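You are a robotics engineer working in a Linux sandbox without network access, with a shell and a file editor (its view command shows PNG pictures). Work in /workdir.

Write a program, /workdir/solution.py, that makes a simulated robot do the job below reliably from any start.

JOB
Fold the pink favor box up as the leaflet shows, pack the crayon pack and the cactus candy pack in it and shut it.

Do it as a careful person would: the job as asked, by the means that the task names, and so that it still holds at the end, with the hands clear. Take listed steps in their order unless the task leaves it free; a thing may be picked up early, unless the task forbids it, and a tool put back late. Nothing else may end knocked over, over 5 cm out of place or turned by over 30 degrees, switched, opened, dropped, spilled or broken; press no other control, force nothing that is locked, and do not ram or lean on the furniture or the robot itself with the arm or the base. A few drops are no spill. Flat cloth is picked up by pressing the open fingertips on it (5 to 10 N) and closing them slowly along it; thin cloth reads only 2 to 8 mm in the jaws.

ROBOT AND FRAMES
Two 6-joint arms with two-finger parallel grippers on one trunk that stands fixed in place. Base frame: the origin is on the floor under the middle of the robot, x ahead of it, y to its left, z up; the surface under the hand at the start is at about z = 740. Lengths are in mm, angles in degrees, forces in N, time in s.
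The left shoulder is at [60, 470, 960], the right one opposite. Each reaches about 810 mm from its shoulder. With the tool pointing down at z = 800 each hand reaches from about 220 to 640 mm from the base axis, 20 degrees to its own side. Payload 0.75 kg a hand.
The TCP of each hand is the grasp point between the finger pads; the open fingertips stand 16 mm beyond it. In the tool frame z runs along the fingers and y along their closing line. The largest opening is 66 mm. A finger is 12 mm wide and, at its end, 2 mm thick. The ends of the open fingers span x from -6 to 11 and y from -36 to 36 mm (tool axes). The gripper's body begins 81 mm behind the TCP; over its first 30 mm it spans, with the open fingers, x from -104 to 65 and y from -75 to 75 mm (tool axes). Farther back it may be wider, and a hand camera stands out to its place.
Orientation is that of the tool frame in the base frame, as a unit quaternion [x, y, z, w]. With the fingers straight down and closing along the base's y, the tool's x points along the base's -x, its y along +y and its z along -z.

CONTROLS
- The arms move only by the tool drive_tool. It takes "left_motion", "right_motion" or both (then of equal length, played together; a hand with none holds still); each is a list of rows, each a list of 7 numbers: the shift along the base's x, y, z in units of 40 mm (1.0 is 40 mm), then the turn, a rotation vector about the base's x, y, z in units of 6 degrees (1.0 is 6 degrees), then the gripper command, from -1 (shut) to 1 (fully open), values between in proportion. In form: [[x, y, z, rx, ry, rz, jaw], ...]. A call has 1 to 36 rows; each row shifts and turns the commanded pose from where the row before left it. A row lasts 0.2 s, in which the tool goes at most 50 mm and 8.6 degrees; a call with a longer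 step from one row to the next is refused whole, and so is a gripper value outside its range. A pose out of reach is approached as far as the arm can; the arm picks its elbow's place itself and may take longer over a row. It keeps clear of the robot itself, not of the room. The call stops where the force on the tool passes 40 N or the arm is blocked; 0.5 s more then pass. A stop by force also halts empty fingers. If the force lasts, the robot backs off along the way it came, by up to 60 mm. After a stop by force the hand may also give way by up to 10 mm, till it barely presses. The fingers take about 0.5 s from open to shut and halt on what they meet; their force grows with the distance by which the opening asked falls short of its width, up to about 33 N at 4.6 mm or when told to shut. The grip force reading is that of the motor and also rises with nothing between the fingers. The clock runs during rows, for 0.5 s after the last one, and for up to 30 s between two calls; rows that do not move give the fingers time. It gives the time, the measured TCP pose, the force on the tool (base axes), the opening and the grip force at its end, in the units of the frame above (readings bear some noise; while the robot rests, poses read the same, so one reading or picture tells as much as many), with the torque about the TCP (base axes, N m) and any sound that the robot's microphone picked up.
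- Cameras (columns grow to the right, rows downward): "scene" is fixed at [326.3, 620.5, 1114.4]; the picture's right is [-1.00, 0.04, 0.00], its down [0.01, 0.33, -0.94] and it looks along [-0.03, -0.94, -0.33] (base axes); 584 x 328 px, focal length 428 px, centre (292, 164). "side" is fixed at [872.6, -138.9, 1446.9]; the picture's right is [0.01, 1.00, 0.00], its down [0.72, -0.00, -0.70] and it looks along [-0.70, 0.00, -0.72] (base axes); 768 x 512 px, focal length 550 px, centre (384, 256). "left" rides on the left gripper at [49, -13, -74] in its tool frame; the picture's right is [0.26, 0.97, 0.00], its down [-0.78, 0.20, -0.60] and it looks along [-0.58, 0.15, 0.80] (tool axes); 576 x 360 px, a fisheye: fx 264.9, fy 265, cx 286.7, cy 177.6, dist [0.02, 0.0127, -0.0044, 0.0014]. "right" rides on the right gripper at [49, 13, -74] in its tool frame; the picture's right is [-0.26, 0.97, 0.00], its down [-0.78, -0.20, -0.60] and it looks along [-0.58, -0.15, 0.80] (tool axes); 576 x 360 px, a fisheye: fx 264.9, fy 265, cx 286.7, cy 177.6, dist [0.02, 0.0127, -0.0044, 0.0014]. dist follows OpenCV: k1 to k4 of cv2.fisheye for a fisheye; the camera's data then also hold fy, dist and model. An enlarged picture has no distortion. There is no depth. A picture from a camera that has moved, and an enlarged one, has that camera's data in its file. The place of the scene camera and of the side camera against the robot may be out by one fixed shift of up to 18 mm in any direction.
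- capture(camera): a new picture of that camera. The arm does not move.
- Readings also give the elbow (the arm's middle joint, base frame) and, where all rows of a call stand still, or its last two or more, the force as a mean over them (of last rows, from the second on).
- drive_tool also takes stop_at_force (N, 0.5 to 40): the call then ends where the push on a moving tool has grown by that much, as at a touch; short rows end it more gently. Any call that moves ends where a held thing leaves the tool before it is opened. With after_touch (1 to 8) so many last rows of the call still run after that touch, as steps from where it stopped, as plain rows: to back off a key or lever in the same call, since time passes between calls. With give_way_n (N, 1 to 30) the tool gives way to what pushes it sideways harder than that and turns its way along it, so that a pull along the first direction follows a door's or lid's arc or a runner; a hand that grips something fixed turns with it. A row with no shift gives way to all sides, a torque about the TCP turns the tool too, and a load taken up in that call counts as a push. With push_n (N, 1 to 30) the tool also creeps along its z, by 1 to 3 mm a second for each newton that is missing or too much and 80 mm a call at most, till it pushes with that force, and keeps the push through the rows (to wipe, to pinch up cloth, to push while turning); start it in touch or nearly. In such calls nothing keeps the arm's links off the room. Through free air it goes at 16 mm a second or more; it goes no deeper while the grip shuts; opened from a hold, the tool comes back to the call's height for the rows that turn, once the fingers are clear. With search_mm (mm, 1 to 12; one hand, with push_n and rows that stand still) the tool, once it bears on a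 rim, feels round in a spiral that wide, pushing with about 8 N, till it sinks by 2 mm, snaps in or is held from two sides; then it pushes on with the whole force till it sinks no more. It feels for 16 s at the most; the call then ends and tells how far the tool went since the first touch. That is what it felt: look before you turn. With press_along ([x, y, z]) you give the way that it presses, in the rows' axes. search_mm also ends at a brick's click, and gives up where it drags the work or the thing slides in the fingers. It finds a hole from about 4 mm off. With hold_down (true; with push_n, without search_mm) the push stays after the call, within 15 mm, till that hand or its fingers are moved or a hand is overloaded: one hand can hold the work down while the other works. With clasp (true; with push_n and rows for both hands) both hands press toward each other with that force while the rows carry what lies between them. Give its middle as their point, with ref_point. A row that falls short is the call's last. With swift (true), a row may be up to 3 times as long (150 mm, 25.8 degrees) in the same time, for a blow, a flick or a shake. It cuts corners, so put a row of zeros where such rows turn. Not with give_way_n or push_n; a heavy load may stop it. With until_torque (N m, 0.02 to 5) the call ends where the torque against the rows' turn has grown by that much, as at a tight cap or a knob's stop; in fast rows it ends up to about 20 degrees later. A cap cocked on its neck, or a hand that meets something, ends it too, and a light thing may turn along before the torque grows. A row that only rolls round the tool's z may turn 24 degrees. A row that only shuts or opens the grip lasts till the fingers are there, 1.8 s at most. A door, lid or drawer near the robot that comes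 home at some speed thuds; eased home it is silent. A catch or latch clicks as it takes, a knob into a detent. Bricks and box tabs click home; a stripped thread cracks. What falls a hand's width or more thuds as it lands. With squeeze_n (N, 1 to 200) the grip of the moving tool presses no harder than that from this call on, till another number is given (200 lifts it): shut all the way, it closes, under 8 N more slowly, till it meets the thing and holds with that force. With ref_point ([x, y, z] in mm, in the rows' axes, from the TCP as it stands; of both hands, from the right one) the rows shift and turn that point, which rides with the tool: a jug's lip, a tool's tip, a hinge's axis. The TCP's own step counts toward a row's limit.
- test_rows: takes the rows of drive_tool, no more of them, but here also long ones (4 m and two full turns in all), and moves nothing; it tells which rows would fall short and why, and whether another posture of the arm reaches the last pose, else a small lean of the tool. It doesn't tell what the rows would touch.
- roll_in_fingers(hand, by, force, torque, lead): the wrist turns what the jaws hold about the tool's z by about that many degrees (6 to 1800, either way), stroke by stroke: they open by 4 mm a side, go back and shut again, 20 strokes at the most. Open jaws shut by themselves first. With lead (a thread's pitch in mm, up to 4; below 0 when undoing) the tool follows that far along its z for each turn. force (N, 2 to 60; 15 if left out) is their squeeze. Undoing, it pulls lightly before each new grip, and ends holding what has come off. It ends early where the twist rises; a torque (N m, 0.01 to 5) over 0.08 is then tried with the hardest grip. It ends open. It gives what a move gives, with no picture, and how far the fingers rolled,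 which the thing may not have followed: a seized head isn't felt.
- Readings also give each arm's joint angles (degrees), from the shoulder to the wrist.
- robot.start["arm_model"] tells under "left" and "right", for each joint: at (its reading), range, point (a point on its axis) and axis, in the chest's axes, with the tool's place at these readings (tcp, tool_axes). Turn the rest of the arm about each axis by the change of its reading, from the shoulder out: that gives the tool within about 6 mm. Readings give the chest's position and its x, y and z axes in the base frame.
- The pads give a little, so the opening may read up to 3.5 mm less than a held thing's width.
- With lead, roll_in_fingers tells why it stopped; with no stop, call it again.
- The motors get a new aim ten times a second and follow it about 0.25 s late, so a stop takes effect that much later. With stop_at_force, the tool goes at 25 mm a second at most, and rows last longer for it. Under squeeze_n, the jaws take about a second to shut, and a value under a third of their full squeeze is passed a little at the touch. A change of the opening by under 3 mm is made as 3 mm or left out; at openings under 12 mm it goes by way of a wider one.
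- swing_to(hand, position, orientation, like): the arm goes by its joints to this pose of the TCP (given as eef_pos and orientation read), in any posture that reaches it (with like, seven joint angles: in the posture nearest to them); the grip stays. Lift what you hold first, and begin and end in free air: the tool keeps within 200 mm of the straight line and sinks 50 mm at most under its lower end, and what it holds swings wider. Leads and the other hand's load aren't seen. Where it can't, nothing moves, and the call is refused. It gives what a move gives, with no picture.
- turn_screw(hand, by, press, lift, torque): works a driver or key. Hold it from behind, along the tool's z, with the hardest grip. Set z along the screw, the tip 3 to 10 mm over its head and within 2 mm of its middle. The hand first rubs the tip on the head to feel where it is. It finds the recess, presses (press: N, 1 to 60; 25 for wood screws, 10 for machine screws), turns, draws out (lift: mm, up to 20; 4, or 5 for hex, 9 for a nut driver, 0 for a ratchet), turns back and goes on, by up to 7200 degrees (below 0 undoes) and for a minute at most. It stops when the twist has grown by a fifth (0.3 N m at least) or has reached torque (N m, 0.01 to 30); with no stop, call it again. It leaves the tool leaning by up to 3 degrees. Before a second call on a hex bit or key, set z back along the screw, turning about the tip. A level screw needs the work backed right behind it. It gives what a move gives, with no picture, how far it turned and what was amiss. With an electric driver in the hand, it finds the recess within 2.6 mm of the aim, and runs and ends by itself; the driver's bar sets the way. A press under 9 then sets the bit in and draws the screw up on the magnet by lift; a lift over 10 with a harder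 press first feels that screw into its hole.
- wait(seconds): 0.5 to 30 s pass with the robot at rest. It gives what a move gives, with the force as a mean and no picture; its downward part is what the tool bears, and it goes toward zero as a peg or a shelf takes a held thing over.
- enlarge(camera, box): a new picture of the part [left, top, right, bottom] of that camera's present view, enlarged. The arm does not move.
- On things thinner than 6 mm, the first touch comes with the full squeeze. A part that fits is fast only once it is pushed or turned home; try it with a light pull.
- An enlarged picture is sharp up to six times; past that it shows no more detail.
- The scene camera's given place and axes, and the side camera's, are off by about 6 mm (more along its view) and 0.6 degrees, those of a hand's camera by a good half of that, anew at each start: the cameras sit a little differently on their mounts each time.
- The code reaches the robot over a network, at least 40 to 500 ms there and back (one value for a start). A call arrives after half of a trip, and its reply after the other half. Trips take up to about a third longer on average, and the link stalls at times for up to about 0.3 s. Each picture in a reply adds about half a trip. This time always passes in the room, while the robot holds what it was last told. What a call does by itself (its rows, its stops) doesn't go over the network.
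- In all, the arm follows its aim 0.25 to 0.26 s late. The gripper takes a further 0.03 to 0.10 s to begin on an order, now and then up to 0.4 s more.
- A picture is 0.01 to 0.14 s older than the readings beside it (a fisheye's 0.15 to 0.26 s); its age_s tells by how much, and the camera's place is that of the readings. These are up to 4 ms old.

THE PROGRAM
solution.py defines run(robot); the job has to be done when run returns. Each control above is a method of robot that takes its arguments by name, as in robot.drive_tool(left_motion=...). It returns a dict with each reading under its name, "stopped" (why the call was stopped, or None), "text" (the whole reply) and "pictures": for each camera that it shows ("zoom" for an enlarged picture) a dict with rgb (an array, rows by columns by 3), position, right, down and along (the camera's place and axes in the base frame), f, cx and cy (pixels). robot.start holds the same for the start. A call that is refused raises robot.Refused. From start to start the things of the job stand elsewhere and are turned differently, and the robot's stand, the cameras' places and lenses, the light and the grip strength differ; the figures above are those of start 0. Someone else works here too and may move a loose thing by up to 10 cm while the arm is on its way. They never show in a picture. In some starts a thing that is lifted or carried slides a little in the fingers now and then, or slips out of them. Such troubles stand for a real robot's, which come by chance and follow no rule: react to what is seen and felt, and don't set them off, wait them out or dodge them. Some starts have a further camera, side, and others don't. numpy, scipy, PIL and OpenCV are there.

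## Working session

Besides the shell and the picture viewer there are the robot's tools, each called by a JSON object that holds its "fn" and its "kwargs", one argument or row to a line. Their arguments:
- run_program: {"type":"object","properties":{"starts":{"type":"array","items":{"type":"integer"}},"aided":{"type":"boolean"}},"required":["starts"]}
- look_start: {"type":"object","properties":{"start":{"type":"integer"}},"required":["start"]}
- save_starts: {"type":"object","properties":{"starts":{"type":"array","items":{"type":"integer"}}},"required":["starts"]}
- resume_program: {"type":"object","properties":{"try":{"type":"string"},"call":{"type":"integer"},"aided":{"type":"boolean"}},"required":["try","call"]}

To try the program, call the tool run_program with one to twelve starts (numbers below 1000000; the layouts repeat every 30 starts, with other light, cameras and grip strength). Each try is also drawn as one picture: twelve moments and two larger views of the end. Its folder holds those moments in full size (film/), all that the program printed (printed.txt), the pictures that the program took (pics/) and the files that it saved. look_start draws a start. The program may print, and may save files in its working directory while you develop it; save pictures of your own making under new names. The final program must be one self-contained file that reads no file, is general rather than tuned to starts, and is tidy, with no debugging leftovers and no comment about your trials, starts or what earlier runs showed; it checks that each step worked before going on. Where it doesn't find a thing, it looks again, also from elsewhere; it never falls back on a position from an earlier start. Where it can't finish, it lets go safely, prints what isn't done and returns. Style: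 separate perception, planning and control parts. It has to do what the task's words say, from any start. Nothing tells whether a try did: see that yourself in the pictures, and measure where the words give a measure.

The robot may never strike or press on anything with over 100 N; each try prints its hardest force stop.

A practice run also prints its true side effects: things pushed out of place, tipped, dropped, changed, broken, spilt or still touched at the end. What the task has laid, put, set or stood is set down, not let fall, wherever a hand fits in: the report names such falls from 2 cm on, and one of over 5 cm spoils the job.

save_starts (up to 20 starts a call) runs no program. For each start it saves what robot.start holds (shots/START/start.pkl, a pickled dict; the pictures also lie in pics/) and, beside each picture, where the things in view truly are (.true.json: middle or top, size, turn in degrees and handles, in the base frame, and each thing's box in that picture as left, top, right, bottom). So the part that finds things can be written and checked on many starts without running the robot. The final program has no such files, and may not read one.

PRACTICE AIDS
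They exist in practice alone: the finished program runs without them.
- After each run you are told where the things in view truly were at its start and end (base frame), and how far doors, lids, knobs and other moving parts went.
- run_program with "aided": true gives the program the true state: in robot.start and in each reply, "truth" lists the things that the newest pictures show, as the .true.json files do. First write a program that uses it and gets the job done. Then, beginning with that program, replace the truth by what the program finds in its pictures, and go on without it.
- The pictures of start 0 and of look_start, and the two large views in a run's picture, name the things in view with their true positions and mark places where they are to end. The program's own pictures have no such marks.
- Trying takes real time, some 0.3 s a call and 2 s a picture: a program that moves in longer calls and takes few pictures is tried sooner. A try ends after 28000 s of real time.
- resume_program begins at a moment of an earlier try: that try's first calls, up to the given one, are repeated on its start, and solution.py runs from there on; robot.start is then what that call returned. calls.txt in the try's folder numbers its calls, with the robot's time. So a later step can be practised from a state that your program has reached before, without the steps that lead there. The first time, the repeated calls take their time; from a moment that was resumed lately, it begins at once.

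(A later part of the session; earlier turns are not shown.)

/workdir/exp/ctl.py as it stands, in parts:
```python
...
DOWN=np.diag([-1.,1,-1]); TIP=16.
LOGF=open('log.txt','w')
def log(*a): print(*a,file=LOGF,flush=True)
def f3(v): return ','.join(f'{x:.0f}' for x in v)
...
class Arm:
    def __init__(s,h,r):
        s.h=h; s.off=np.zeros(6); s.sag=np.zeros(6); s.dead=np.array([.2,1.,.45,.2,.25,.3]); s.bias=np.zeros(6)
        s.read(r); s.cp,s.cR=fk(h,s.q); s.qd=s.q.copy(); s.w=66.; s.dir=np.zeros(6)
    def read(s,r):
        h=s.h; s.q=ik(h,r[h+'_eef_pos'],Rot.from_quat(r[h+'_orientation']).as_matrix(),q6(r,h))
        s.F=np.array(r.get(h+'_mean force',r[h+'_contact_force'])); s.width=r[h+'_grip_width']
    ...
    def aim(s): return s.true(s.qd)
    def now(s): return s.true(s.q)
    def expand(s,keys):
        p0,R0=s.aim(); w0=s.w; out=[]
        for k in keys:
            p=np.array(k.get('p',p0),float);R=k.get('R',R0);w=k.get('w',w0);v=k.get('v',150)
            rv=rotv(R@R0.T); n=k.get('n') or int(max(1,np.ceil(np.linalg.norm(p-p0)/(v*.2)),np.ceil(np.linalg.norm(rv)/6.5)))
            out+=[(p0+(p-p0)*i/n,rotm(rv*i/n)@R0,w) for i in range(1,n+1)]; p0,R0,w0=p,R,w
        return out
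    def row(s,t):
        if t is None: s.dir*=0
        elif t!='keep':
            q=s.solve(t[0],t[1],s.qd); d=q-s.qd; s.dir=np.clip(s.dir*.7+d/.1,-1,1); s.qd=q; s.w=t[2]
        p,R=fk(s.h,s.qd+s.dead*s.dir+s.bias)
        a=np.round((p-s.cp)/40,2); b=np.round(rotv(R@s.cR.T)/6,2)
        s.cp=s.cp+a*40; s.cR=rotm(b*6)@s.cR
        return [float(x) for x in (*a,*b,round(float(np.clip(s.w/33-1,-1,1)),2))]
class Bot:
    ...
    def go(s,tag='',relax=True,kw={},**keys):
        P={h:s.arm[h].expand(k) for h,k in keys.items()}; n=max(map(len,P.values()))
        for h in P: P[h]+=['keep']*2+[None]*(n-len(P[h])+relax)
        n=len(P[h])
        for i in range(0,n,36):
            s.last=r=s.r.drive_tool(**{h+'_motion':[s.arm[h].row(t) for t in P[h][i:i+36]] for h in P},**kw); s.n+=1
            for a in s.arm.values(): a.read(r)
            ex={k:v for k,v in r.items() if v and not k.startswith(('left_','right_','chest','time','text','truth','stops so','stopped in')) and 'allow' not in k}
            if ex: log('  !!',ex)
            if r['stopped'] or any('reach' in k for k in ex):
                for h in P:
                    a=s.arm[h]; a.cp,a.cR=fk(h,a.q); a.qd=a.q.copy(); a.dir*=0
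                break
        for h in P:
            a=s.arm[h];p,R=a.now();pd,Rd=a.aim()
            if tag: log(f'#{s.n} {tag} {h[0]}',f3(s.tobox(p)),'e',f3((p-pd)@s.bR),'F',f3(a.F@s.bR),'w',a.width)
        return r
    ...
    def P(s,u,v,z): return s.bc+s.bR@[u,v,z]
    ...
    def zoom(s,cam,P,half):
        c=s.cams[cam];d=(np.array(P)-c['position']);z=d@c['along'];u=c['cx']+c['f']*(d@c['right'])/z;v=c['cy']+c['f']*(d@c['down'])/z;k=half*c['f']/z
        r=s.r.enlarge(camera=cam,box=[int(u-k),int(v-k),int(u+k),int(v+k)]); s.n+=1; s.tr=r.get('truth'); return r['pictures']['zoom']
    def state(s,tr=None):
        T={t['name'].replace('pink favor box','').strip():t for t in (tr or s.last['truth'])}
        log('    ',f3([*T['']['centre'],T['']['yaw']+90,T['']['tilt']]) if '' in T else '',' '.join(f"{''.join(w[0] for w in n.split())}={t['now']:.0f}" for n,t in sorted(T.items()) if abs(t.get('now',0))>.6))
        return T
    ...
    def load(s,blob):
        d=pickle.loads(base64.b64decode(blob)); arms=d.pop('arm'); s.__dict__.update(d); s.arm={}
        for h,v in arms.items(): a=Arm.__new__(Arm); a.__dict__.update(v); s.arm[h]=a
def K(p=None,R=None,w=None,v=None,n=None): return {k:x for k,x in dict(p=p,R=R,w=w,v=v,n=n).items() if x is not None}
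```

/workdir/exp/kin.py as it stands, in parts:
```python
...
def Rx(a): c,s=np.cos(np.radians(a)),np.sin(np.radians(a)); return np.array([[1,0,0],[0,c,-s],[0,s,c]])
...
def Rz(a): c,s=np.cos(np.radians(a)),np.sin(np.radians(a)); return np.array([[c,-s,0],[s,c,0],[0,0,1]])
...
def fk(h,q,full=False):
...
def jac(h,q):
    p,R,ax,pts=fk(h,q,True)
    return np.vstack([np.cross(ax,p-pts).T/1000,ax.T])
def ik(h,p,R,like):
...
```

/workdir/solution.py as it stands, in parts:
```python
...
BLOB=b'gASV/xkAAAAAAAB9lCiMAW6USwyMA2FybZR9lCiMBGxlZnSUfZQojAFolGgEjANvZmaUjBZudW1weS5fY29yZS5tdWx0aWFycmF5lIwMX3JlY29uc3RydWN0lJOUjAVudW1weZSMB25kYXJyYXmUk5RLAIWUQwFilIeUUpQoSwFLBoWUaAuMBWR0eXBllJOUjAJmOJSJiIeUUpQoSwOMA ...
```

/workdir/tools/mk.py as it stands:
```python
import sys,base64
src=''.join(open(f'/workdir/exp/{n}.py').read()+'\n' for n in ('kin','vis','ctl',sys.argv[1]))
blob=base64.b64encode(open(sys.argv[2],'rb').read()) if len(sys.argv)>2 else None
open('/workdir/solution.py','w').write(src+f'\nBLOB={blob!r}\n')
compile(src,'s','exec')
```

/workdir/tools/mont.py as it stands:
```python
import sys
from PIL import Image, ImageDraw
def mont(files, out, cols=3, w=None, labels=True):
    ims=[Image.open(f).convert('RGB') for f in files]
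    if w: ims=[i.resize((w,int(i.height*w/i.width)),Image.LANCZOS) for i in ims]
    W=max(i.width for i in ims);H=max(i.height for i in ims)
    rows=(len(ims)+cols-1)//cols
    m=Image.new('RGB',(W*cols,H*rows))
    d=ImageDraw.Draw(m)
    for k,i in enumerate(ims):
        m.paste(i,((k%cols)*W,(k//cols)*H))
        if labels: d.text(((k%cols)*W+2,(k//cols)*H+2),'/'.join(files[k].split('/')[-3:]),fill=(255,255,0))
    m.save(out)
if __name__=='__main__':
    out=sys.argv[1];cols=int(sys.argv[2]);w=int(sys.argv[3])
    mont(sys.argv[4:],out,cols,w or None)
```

{"fn": "resume_program", "kwargs": {
  "try": "005_start19",
  "call": 12,
  "aided": true
}}

```text
start 19: the program ran to its end; ended at 158 s after 40 calls; force stops 0; side effects: favor box is still touched; favor box back is still touched; picture: runs/009_start19/film.png
truly, at the start (base frame, mm): pink favor box middle [346.0, -62.0, 741.0], turned -110.0 degrees; crayon pack middle [344.0, 274.0, 749.0], turned 87.0 degrees; pink favor box inside top [349.0, -63.0, 743.0], turned -110.0 degrees; cactus candy pack middle [588.0, -273.0, 750.0], turned 172.0 degrees; pink favor box left inner wall middle [408.0, 104.0, 741.0], turned to 0.0 degrees (shut 90.0, open 0.0); pink favor box left wall top middle [397.0, 76.0, 741.0], turned to 0.0 degrees (shut 90.0, open 0.0); pink favor box left outer wall middle [386.0, 47.0, 741.0], turned to -0.0 degrees (shut 90.0, open 0.0); pink favor box left front ear middle [307.0, 70.0, 741.0], turned to -0.0 degrees (shut 90.0, open 0.0); pink favor box left back ear middle [462.0, 12.0, 741.0], turned to 0.0 degrees (shut 90.0, open 0.0); pink favor box right outer wall middle [305.0, -170.0, 741.0], turned to -0.0 degrees (shut 90.0, open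 0.0); pink favor box right wall top middle [294.0, -199.0, 741.0], turned to 0.0 degrees (shut 90.0, open 0.0); pink favor box right back ear middle [385.0, -194.0, 741.0], turned to 0.0 degrees (shut 90.0, open 0.0); pink favor box right inner wall middle [284.0, -228.0, 741.0], turned to 0.0 degrees (shut 90.0, open 0.0); pink favor box right front ear middle [230.0, -136.0, 741.0], turned to -0.0 degrees (shut 90.0, open 0.0); pink favor box back wall middle [425.0, -91.0, 741.0], turned to -0.0 degrees (shut 90.0, open 0.0); pink favor box front wall middle [267.0, -32.0, 741.0], turned to 0.0 degrees (shut 90.0, open 0.0)
truly, at the end (base frame, mm): pink favor box middle [380.0, 64.0, 741.0], turned -113.0 degrees; crayon pack middle [344.0, 275.0, 749.0], turned 87.0 degrees; pink favor box inside top [384.0, 62.0, 743.0], turned -113.0 degrees; cactus candy pack middle [588.0, -273.0, 750.0], turned 172.0 degrees; pink favor box back wall middle [457.0, 31.0, 741.0], turned to -0.0 degrees (shut 90.0, open 0.0); pink favor box right inner wall middle [310.0, -99.0, 742.0], turned to -0.0 degrees (shut 90.0, open 0.0); pink favor box left back ear middle [499.0, 132.0, 742.0], turned to 0.1 degrees (shut 90.0, open 0.0); pink favor box right back ear middle [413.0, -70.0, 742.0], turned to 0.1 degrees (shut 90.0, open 0.0); pink favor box lid middle [533.0, -2.0, 741.0], turned to 0.0 degrees (shut 90.0, open 0.0); pink favor box right wall top middle [322.0, -71.0, 742.0], turned to -0.0 degrees (shut 90.0, open 0.0); pink favor box left outer wall middle [426.0, 171.0, 742.0], turned to 0.0 degrees (shut 90.0, open 0.0); pink favor box right outer wall middle [334.0, -43.0, 742.0], turned to 0.0 degrees (shut 90.0, open 0.0); pink favor box front wall middle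 [303.0, 97.0, 742.0], turned to 0.0 degrees (shut 90.0, open 0.0); pink favor box left wall top middle [438.0, 199.0, 742.0], turned to -0.0 degrees (shut 90.0, open 0.0); pink favor box left lid wing middle [572.0, 87.0, 742.0], turned to 0.1 degrees (shut 90.0, open 0.0); pink favor box right lid wing middle [496.0, -91.0, 742.0], turned to 0.1 degrees (shut 90.0, open 0.0)
truly, parts that move: pink favor box left inner wall turns from 90 (shut) to 0 (open) degrees: 0 at the start, 0 to 0 on the way, -0 at the end; pink favor box left wall top turns from 90 (shut) to 0 (open) degrees: 0 at the start, 0 to 0 on the way, -0 at the end; pink favor box left outer wall turns from 90 (shut) to 0 (open) degrees: -0 at the start, -0 to -0 on the way, 0 at the end; pink favor box left front ear turns from 90 (shut) to 0 (open) degrees: -0 at the start, -0 to -0 on the way, 0 at the end; pink favor box left back ear turns from 90 (shut) to 0 (open) degrees: 0 at the start, 0 to 0.1 on the way, 0.1 at the end; pink favor box right outer wall turns from 90 (shut) to 0 (open) degrees: -0 at the start, -0 to 0.8 on the way, 0 at the end; pink favor box right wall top turns from 90 (shut) to 0 (open) degrees: 0 at the start, 0 to 0.7 on the way, -0 at the end; pink favor box right back ear turns from 90 (shut) to 0 (open) degrees: 0 at the start, 0 to 4 on the way, 0.1 at the end
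```

```bash
cd /workdir; d=$(ls -d runs/*|tail -1); cat $d/log.txt; python3 tools/mont.py tmp/m.png 2 600 $(ls $d/pics/*_zoom.png | tail -2)
```

```text
#14 hold l 56,38,-1 e 1,-2,13 F 1,1,13 w 65.5
     354,8,741,-16,0 
#17 down r 80,-119,24 e 0,-2,6 F 1,-2,3 w 66.1
#18 in r 83,-101,24 e 3,-7,-0 F -4,-16,11 w 66.1
     358,12,741,-15,0 
30
     359,14,742,-14,0 rbe=4
     360,14,742,-14,0 
60
     360,14,741,-14,0 
     360,14,741,-14,0 
90
     360,14,741,-14,0 
     360,14,741,-14,0 
120
     360,14,741,-14,0 
     360,14,741,-14,0 
     360,14,741,-14,0 
150
     360,14,741,-14,0 
     360,14,741,-14,0 
170
     360,14,741,-14,0 
     360,14,741,-14,0 
     360,14,741,-14,0 
#35 down r -3,-185,24 e -3,-3,5 F -2,-2,3 w 66.1
#36 in r -3,-166,24 e 0,-5,0 F -2,-8,5 w 66.1
     359,14,741,-15,0 
30
     381,65,741,-23,0 row=1 rwt=1
     380,65,741,-23,0 
60
     380,65,741,-23,0 
     380,65,741,-23,0 
90
     380,65,741,-23,0 
     380,65,741,-23,0 
120
     380,64,741,-23,0 
     380,64,741,-23,0 
     380,64,741,-23,0 
150
     380,64,741,-23,0 
     380,64,741,-23,0 
170
     380,64,741,-23,0 
     380,64,741,-23,0 
     380,64,741,-23,0 
```

View /workdir/tmp/m.png

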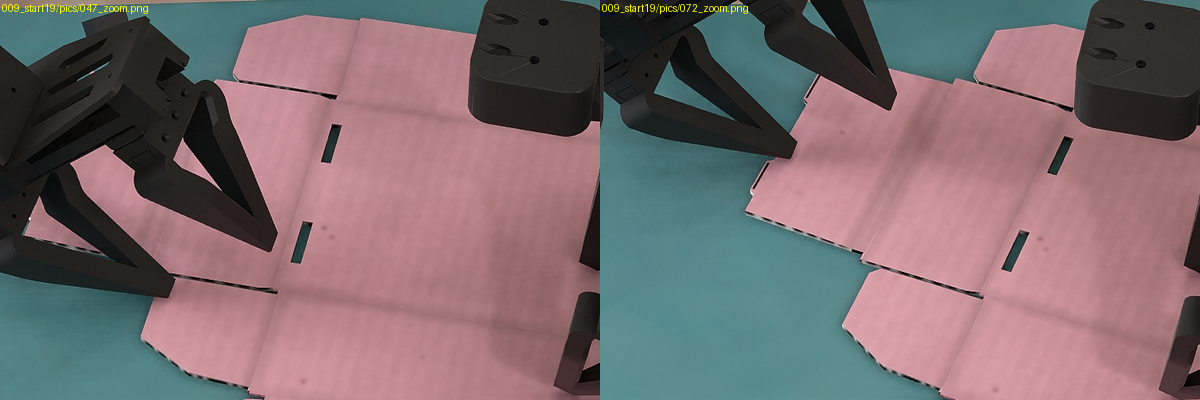

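```bash
cd /workdir
cat > exp/e5.py <<'EOF'
def rebox(b):
    T=b.state(); b.bc=np.array(T['']['centre'][:2]+[740.]);b.bR=Rz(T['']['yaw']+90)
def run(robot):
    b=Bot(robot); b.load(BLOB); Z=np.array([0,0,1.])
    b.go('',right=[K(b.P(0,-200,120),DOWN)])
    b.go('hold',left=[K(b.P(55,40,60),b.bR@Rx(-25)@Rz(-90)@DOWN,66),K(b.P(55,40,-22),v=40)])
    b.zoom('side',b.P(0,-120,0),110)
    def arc(u,hv,r,a): return b.P(u,hv-r*np.cos(np.radians(a))-3*np.sin(np.radians(a)),r*np.sin(np.radians(a))-2*np.cos(np.radians(a)))+o
    for u,ev,hv,rr in ((80,-137,-85,38),(0,-202.5,-88.3,45)):
        b.go('',right=[K(n=1)]); rebox(b); V=b.bR[:,1]
        R=b.bR@Rx(20)@DOWN; o=R[:,1]*33+V*5
        b.go('down',right=[K(b.P(u,ev-8,90)+o,R,66),K(b.P(u,ev-8,20)+o),K(b.P(u,ev-8,-5)+o,v=30)])
        p=b.arm['right'].now()[0]
        b.go('in',right=[K(p,n=1),K(p+V*21,v=20)],relax=False); b.state()
        b.go('lift',right=[K(p+V*22+8*Z,v=20),K(p+V*25+18*Z,v=20)],relax=False); b.state()
        b.go('out',right=[K(p+18*Z,v=40)]); rebox(b)
        R=b.bR@Rx(50)@DOWN; o=R[:,1]*33+V*5
        b.go('down',right=[K(b.P(u,ev-6,20)+o,R),K(b.P(u,ev-6,-4)+o,v=30)])
        p=b.arm['right'].now()[0]
        b.go('in',right=[K(p,n=1),K(p+V*26,v=20)],relax=False); T=b.state()
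        if max(t.get('now',0) for t in T.values())<2: return
        for th in (30,60,90,120,150,170):
            b.go('',right=[K(arc(u,hv,rr,a),v=60) for a in range(10,th+1,10)]); log(th); b.state()
            b.go('',right=[K(arc(u,hv,rr,a),v=100) for a in range(th-20,9,-20)]); b.state()
            if th in (120,170):
                b.last=robot.wait(seconds=10); b.n+=1; b.state()
        b.zoom('side',b.P(0,-90,0),90)
        b.go('',right=[K(b.P(u,-200,20)+o)])
EOF
python3 tools/mk.py e5 runs/005_start19/flat.pkl
```

```text
(no output)
```

{"fn": "resume_program", "kwargs": {
  "try": "005_start19",
  "call": 12,
  "aided": true
}}

```text
start 19: the program ran to its end; ended at 47 s after 10 calls; force stops 0; side effects: favor box is still touched; favor box back is still touched; favor box right back ear is still touched; picture: runs/010_start19/film.png
truly, at the start (base frame, mm): pink favor box middle [346.0, -62.0, 741.0], turned -110.0 degrees; crayon pack middle [344.0, 274.0, 749.0], turned 87.0 degrees; pink favor box inside top [349.0, -63.0, 743.0], turned -110.0 degrees; cactus candy pack middle [588.0, -273.0, 750.0], turned 172.0 degrees; pink favor box left inner wall middle [408.0, 104.0, 741.0], turned to 0.0 degrees (shut 90.0, open 0.0); pink favor box left wall top middle [397.0, 76.0, 741.0], turned to 0.0 degrees (shut 90.0, open 0.0); pink favor box left outer wall middle [386.0, 47.0, 741.0], turned to -0.0 degrees (shut 90.0, open 0.0); pink favor box left front ear middle [307.0, 70.0, 741.0], turned to -0.0 degrees (shut 90.0, open 0.0); pink favor box left back ear middle [462.0, 12.0, 741.0], turned to 0.0 degrees (shut 90.0, open 0.0); pink favor box right outer wall middle [305.0, -170.0, 741.0], turned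 to -0.0 degrees (shut 90.0, open 0.0); pink favor box right wall top middle [294.0, -199.0, 741.0], turned to 0.0 degrees (shut 90.0, open 0.0); pink favor box right back ear middle [385.0, -194.0, 741.0], turned to 0.0 degrees (shut 90.0, open 0.0); pink favor box right inner wall middle [284.0, -228.0, 741.0], turned to 0.0 degrees (shut 90.0, open 0.0); pink favor box right front ear middle [230.0, -136.0, 741.0], turned to -0.0 degrees (shut 90.0, open 0.0); pink favor box back wall middle [425.0, -91.0, 741.0], turned to -0.0 degrees (shut 90.0, open 0.0); pink favor box front wall middle [267.0, -32.0, 741.0], turned to 0.0 degrees (shut 90.0, open 0.0)
truly, at the end (base frame, mm): pink favor box middle [362.0, 9.0, 741.0], turned -102.0 degrees; crayon pack middle [344.0, 274.0, 749.0], turned 87.0 degrees; pink favor box inside top [366.0, 9.0, 743.0], turned -102.0 degrees; cactus candy pack middle [588.0, -273.0, 750.0], turned 172.0 degrees; pink favor box right back ear middle [420.0, -115.0, 742.0], turned to 0.1 degrees (shut 90.0, open 0.0); pink favor box back wall middle [445.0, -9.0, 741.0], turned to -0.0 degrees (shut 90.0, open 0.0); pink favor box left back ear middle [467.0, 99.0, 742.0], turned to 0.1 degrees (shut 90.0, open 0.0); pink favor box right outer wall middle [338.0, -104.0, 742.0], turned to 0.0 degrees (shut 90.0, open 0.0); pink favor box right wall top middle [331.0, -134.0, 742.0], turned to 0.0 degrees (shut 90.0, open 0.0); pink favor box left outer wall middle [387.0, 123.0, 742.0], turned to 0.0 degrees (shut 90.0, open 0.0); pink favor box right inner wall middle [324.0, -164.0, 742.0], turned to 0.0 degrees (shut 90.0, open 0.0); pink favor box right lid wing middle [505.0, -121.0, 742.0], turned to 0.1 degrees (shut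 90.0, open 0.0); pink favor box left wall top middle [394.0, 153.0, 742.0], turned to -0.0 degrees (shut 90.0, open 0.0); pink favor box lid middle [525.0, -26.0, 742.0], turned to 0.0 degrees (shut 90.0, open 0.0); pink favor box left lid wing middle [547.0, 68.0, 742.0], turned to 0.0 degrees (shut 90.0, open 0.0); pink favor box left inner wall middle [400.0, 183.0, 742.0], turned to -0.0 degrees (shut 90.0, open 0.0)
truly, parts that move: pink favor box left inner wall turns from 90 (shut) to 0 (open) degrees: 0 at the start, 0 to 0 on the way, -0 at the end; pink favor box left wall top turns from 90 (shut) to 0 (open) degrees: 0 at the start, 0 to 0 on the way, -0 at the end; pink favor box left outer wall turns from 90 (shut) to 0 (open) degrees: -0 at the start, -0 to -0 on the way, 0 at the end; pink favor box left front ear turns from 90 (shut) to 0 (open) degrees: -0 at the start, -0 to -0 on the way, 0 at the end; pink favor box left back ear turns from 90 (shut) to 0 (open) degrees: 0 at the start, 0 to 0.1 on the way, 0.1 at the end; pink favor box right outer wall turns from 90 (shut) to 0 (open) degrees: -0 at the start, -0 to 0.1 on the way, 0 at the end; pink favor box right wall top turns from 90 (shut) to 0 (open) degrees: 0 at the start, 0 to 0 on the way, 0 at the end; pink favor box right back ear turns from 90 (shut) to 0 (open) degrees: 0 at the start, 0 to 6.8 on the way, 0.1 at the end
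```

```bash
cd /workdir; d=$(ls -d runs/*|tail -1); cat $d/log.txt; python3 tools/mont.py tmp/m.png 2 500 $(ls $d/pics/*_zoom.png | tail -2)
```

```text
#14 hold l 58,37,-1 e 3,-3,21 F -2,3,19 w 65.5
     355,5,741,-15,0 
#17 down r 76,-113,9 e -4,-4,3 F -4,-6,4 w 66.1
#18 in r 79,-103,8 e 2,-12,-1 F -8,-25,19 w 66.1
     355,5,741,-15,0 
#19 lift r 79,-103,14 e 2,-15,-13 F 1,-10,-7 w 66.1
     355,5,741,-15,0 rbe=7
#20 out r 73,-117,22 e -3,-4,-6 F -0,-0,-2 w 66.1
     355,5,741,-15,0 
#21 down r 79,-118,26 e -1,-2,4 F -1,-1,4 w 65.2
#22 in r 86,-102,26 e 7,-9,-0 F -3,-19,14 w 66.1
     362,9,741,-12,0 
```

View /workdir/tmp/m.png

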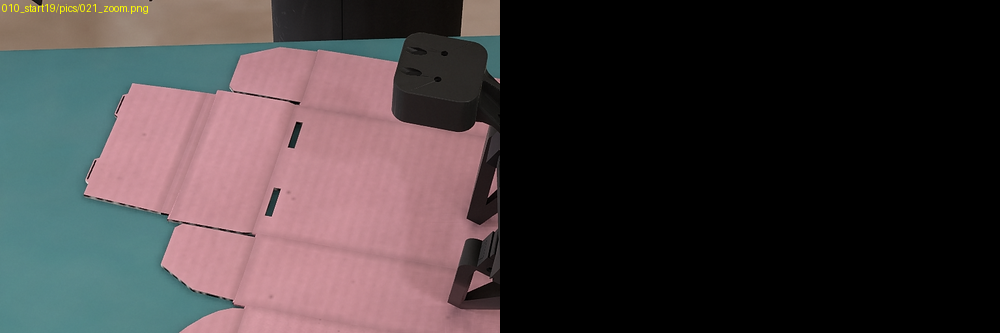

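```bash
cd /workdir; python3 - <<'EOF'
s=open('/workdir/exp/ctl.py').read()
s=s.replace("s.dir=np.zeros(6)\n    def read","s.dir=np.zeros(6)\n    f=np.zeros(3); stiff=np.array([120,330,300,30,55,20.])\n    def read")
s=s.replace("p0,R0=s.aim(); w0=s.w; out=[]","p0,R0=s.aim(); w0=s.w; f0=s.f; out=[]")
s=s.replace("v=k.get('v',150)","v=k.get('v',150);f=np.array(k.get('f',f0),float)")
s=s.replace("@R0,w) for i in range(1,n+1)]; p0,R0,w0=p,R,w","@R0,w,f0+(f-f0)*i/n) for i in range(1,n+1)]; p0,R0,w0,f0=p,R,w,f")
s=s.replace("s.w=t[2]\n        p,R=fk(s.h,s.qd+s.dead*s.dir+s.bias)","s.w=t[2]; s.f=t[3]\n        p,R=fk(s.h,s.qd+s.dead*s.dir+s.bias+np.degrees(jac(s.h,s.qd)[:3].T@s.f/s.stiff))")
s=s.replace("a.qd=a.q.copy(); a.dir*=0","a.qd=a.q.copy(); a.dir*=0; a.f=np.zeros(3)")
s=s.replace("            for a in s.arm.values(): a.read(r)\n","            for a in s.arm.values(): a.read(r); DATA.append((a.h,a.h in P,tag,a.q,ik(a.h,a.cp,a.cR,a.q),a.F,r[a.h+'_torque']))\n            pickle.dump(DATA,open('data.pkl','wb'))\n")
s=s.replace("LOGF=open","DATA=[]\nLOGF=open")
s=s.replace("v=None,n=None): return {k:x for k,x in dict(p=p,R=R,w=w,v=v,n=n)","v=None,n=None,f=None): return {k:x for k,x in dict(p=p,R=R,w=w,v=v,n=n,f=f)")
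open('/workdir/exp/ctl.py','w').write(s)
s=open('/workdir/exp/e5.py').read()
s=s.replace("""        b.go('in',right=[K(p,n=1),K(p+V*21,v=20)],relax=False); b.state()
        b.go('lift',right=[K(p+V*22+8*Z,v=20),K(p+V*25+18*Z,v=20)],relax=False); b.state()
        b.go('out',right=[K(p+18*Z,v=40)]); rebox(b)
""","""        b.go('in',right=[K(p,n=1),K(p+V*17,v=20)],relax=False); b.state()
        p=b.arm['right'].now()[0]; a0=0
        for th in (15,30,45):
            b.go('lift',right=[K(p+52*(V*(1-np.cos(a))+Z*np.sin(a)),n=1,f=6*(V*np.cos(a)-Z*np.sin(a))+Z) for a in np.radians(np.arange(a0,th+1,3))],relax=False); b.state(); a0=th
        b.zoom('side',b.P(u,ev,0),50)
        b.go('out',right=[K(p+45*Z,f=0*Z,v=40)]); rebox(b)
""")
open('/workdir/exp/e5.py','w').write(s)
EOF
python3 tools/mk.py e5 runs/005_start19/flat.pkl
```

```text
(no output)
```

{"fn": "resume_program", "kwargs": {
  "try": "005_start19",
  "call": 12,
  "aided": true
}}

```text
start 19: the program ran to its end; ended at 51 s after 13 calls; force stops 0; side effects: favor box is still touched; favor box back is still touched; favor box right back ear is still touched; picture: runs/011_start19/film.png
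truly, at the start (base frame, mm): pink favor box middle [346.0, -62.0, 741.0], turned -110.0 degrees; crayon pack middle [344.0, 274.0, 749.0], turned 87.0 degrees; pink favor box inside top [349.0, -63.0, 743.0], turned -110.0 degrees; cactus candy pack middle [588.0, -273.0, 750.0], turned 172.0 degrees; pink favor box left inner wall middle [408.0, 104.0, 741.0], turned to 0.0 degrees (shut 90.0, open 0.0); pink favor box left wall top middle [397.0, 76.0, 741.0], turned to 0.0 degrees (shut 90.0, open 0.0); pink favor box left outer wall middle [386.0, 47.0, 741.0], turned to -0.0 degrees (shut 90.0, open 0.0); pink favor box left front ear middle [307.0, 70.0, 741.0], turned to -0.0 degrees (shut 90.0, open 0.0); pink favor box left back ear middle [462.0, 12.0, 741.0], turned to 0.0 degrees (shut 90.0, open 0.0); pink favor box right outer wall middle [305.0, -170.0, 741.0], turned to -0.0 degrees (shut 90.0, open 0.0); pink favor box right wall top middle [294.0, -199.0, 741.0], turned to 0.0 degrees (shut 90.0, open 0.0); pink favor box right back ear middle [385.0, -194.0, 741.0], turned to 0.0 degrees (shut 90.0, open 0.0); pink favor box right inner wall middle [284.0, -228.0, 741.0], turned to 0.0 degrees (shut 90.0, open 0.0); pink favor box right front ear middle [230.0, -136.0, 741.0], turned to -0.0 degrees (shut 90.0, open 0.0); pink favor box back wall middle [425.0, -91.0, 741.0], turned to -0.0 degrees (shut 90.0, open 0.0); pink favor box front wall middle [267.0, -32.0, 741.0], turned to 0.0 degrees (shut 90.0, open 0.0)
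truly, at the end (base frame, mm): pink favor box middle [361.0, 11.0, 741.0], turned -103.0 degrees; crayon pack middle [344.0, 274.0, 749.0], turned 87.0 degrees; pink favor box inside top [365.0, 10.0, 743.0], turned -103.0 degrees; cactus candy pack middle [588.0, -273.0, 750.0], turned 172.0 degrees; pink favor box right back ear middle [417.0, -115.0, 742.0], turned to 0.0 degrees (shut 90.0, open 0.0); pink favor box back wall middle [443.0, -8.0, 741.0], turned to -0.0 degrees (shut 90.0, open 0.0); pink favor box left back ear middle [466.0, 99.0, 742.0], turned to 0.1 degrees (shut 90.0, open 0.0); pink favor box right outer wall middle [335.0, -102.0, 742.0], turned to 0.1 degrees (shut 90.0, open 0.0); pink favor box left outer wall middle [387.0, 124.0, 742.0], turned to 0.0 degrees (shut 90.0, open 0.0); pink favor box right wall top middle [328.0, -133.0, 742.0], turned to 0.0 degrees (shut 90.0, open 0.0); pink favor box right inner wall middle [321.0, -162.0, 742.0], turned to 0.0 degrees (shut 90.0, open 0.0); pink favor box right lid wing middle [502.0, -122.0, 742.0], turned to 0.0 degrees (shut 90.0, open 0.0); pink favor box left wall top middle [394.0, 154.0, 742.0], turned to -0.0 degrees (shut 90.0, open 0.0); pink favor box lid middle [523.0, -27.0, 741.0], turned to 0.0 degrees (shut 90.0, open 0.0); pink favor box left lid wing middle [546.0, 67.0, 742.0], turned to 0.0 degrees (shut 90.0, open 0.0); pink favor box left inner wall middle [401.0, 183.0, 742.0], turned to -0.0 degrees (shut 90.0, open 0.0)
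truly, parts that move: pink favor box left inner wall turns from 90 (shut) to 0 (open) degrees: 0 at the start, 0 to 0 on the way, -0 at the end; pink favor box left wall top turns from 90 (shut) to 0 (open) degrees: 0 at the start, 0 to 0 on the way, -0 at the end; pink favor box left outer wall turns from 90 (shut) to 0 (open) degrees: -0 at the start, -0 to -0 on the way, 0 at the end; pink favor box left front ear turns from 90 (shut) to 0 (open) degrees: -0 at the start, -0 to -0 on the way, 0 at the end; pink favor box left back ear turns from 90 (shut) to 0 (open) degrees: 0 at the start, 0 to 0.1 on the way, 0.1 at the end; pink favor box right outer wall turns from 90 (shut) to 0 (open) degrees: -0 at the start, -0 to 0.1 on the way, 0.1 at the end; pink favor box right wall top turns from 90 (shut) to 0 (open) degrees: 0 at the start, 0 to 0 on the way, 0 at the end; pink favor box right back ear turns from 90 (shut) to 0 (open) degrees: 0 at the start, 0 to 0.7 on the way, 0 at the end
```

```bash
cd /workdir; d=$(ls -d runs/*|tail -1); cat $d/log.txt; python3 tools/mont.py tmp/m.png 4 400 $(ls $d/pics/*_zoom.png | tail -4)
```

```text
#14 hold l 57,37,-1 e 2,-3,21 F -6,5,19 w 65.8
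     355,7,741,-15,0 
#17 down r 76,-114,9 e -4,-5,3 F -4,-8,11 w 66.1
#18 in r 77,-105,9 e 1,-8,-0 F -6,-16,14 w 66.1
     355,6,741,-15,0 
#19 lift r 72,-102,19 e -5,2,-4 F -1,-2,-6 w 66.1
     355,6,741,-15,0 rbe=1
#20 lift r 71,-97,30 e -6,1,-5 F -0,-2,-7 w 66.1
     355,6,741,-15,0 rbe=1
#21 lift r 71,-91,39 e -7,-2,-6 F -1,-3,-6 w 66.1
     355,6,741,-15,0 rbe=1
#23 out r 76,-109,49 e -1,-4,-5 F 5,7,-2 w 66.1
     355,6,741,-15,0 rbe=1
#24 down r 79,-119,26 e -1,-2,4 F -3,-2,5 w 65.2
#25 in r 86,-103,26 e 7,-10,-0 F -4,-20,14 w 66.1
     361,11,741,-13,0 
```

View /workdir/tmp/m.png

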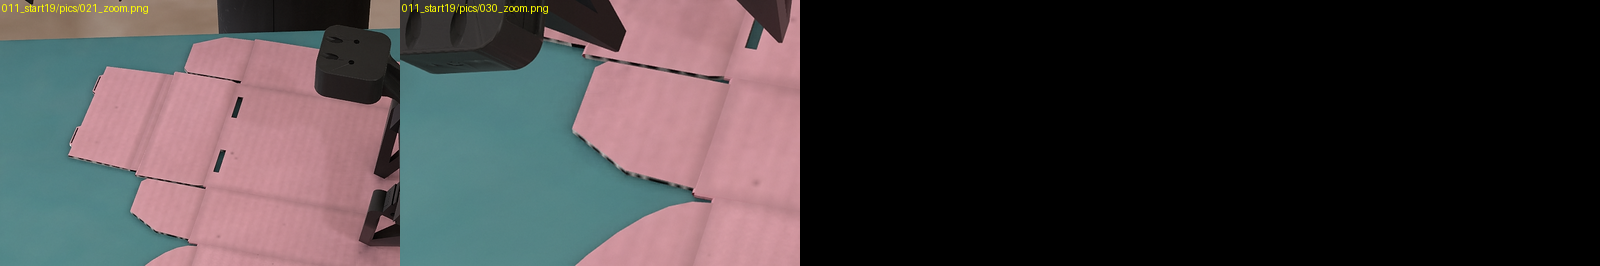

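```bash
cd /workdir && ls && ls runs exp tools tmp
```

```text
exp
pics
runs
shots
solution.py
start0
tmp
tools
exp:
ctl.py
e1.py
e2.py
e3.py
e4.py
e5.py
kin.py
lib0.py
vis.py

runs:
002_start0
003_start0
004_start19
005_start19
006_start19
007_start19
008_start19
009_start19
010_start19
011_start19

tmp:
cal.pkl
cal.py
cal2.py
fr.py
m.png
m2.png
rect.png
rect.py

tools:
mk.py
mont.py
tr.py
```

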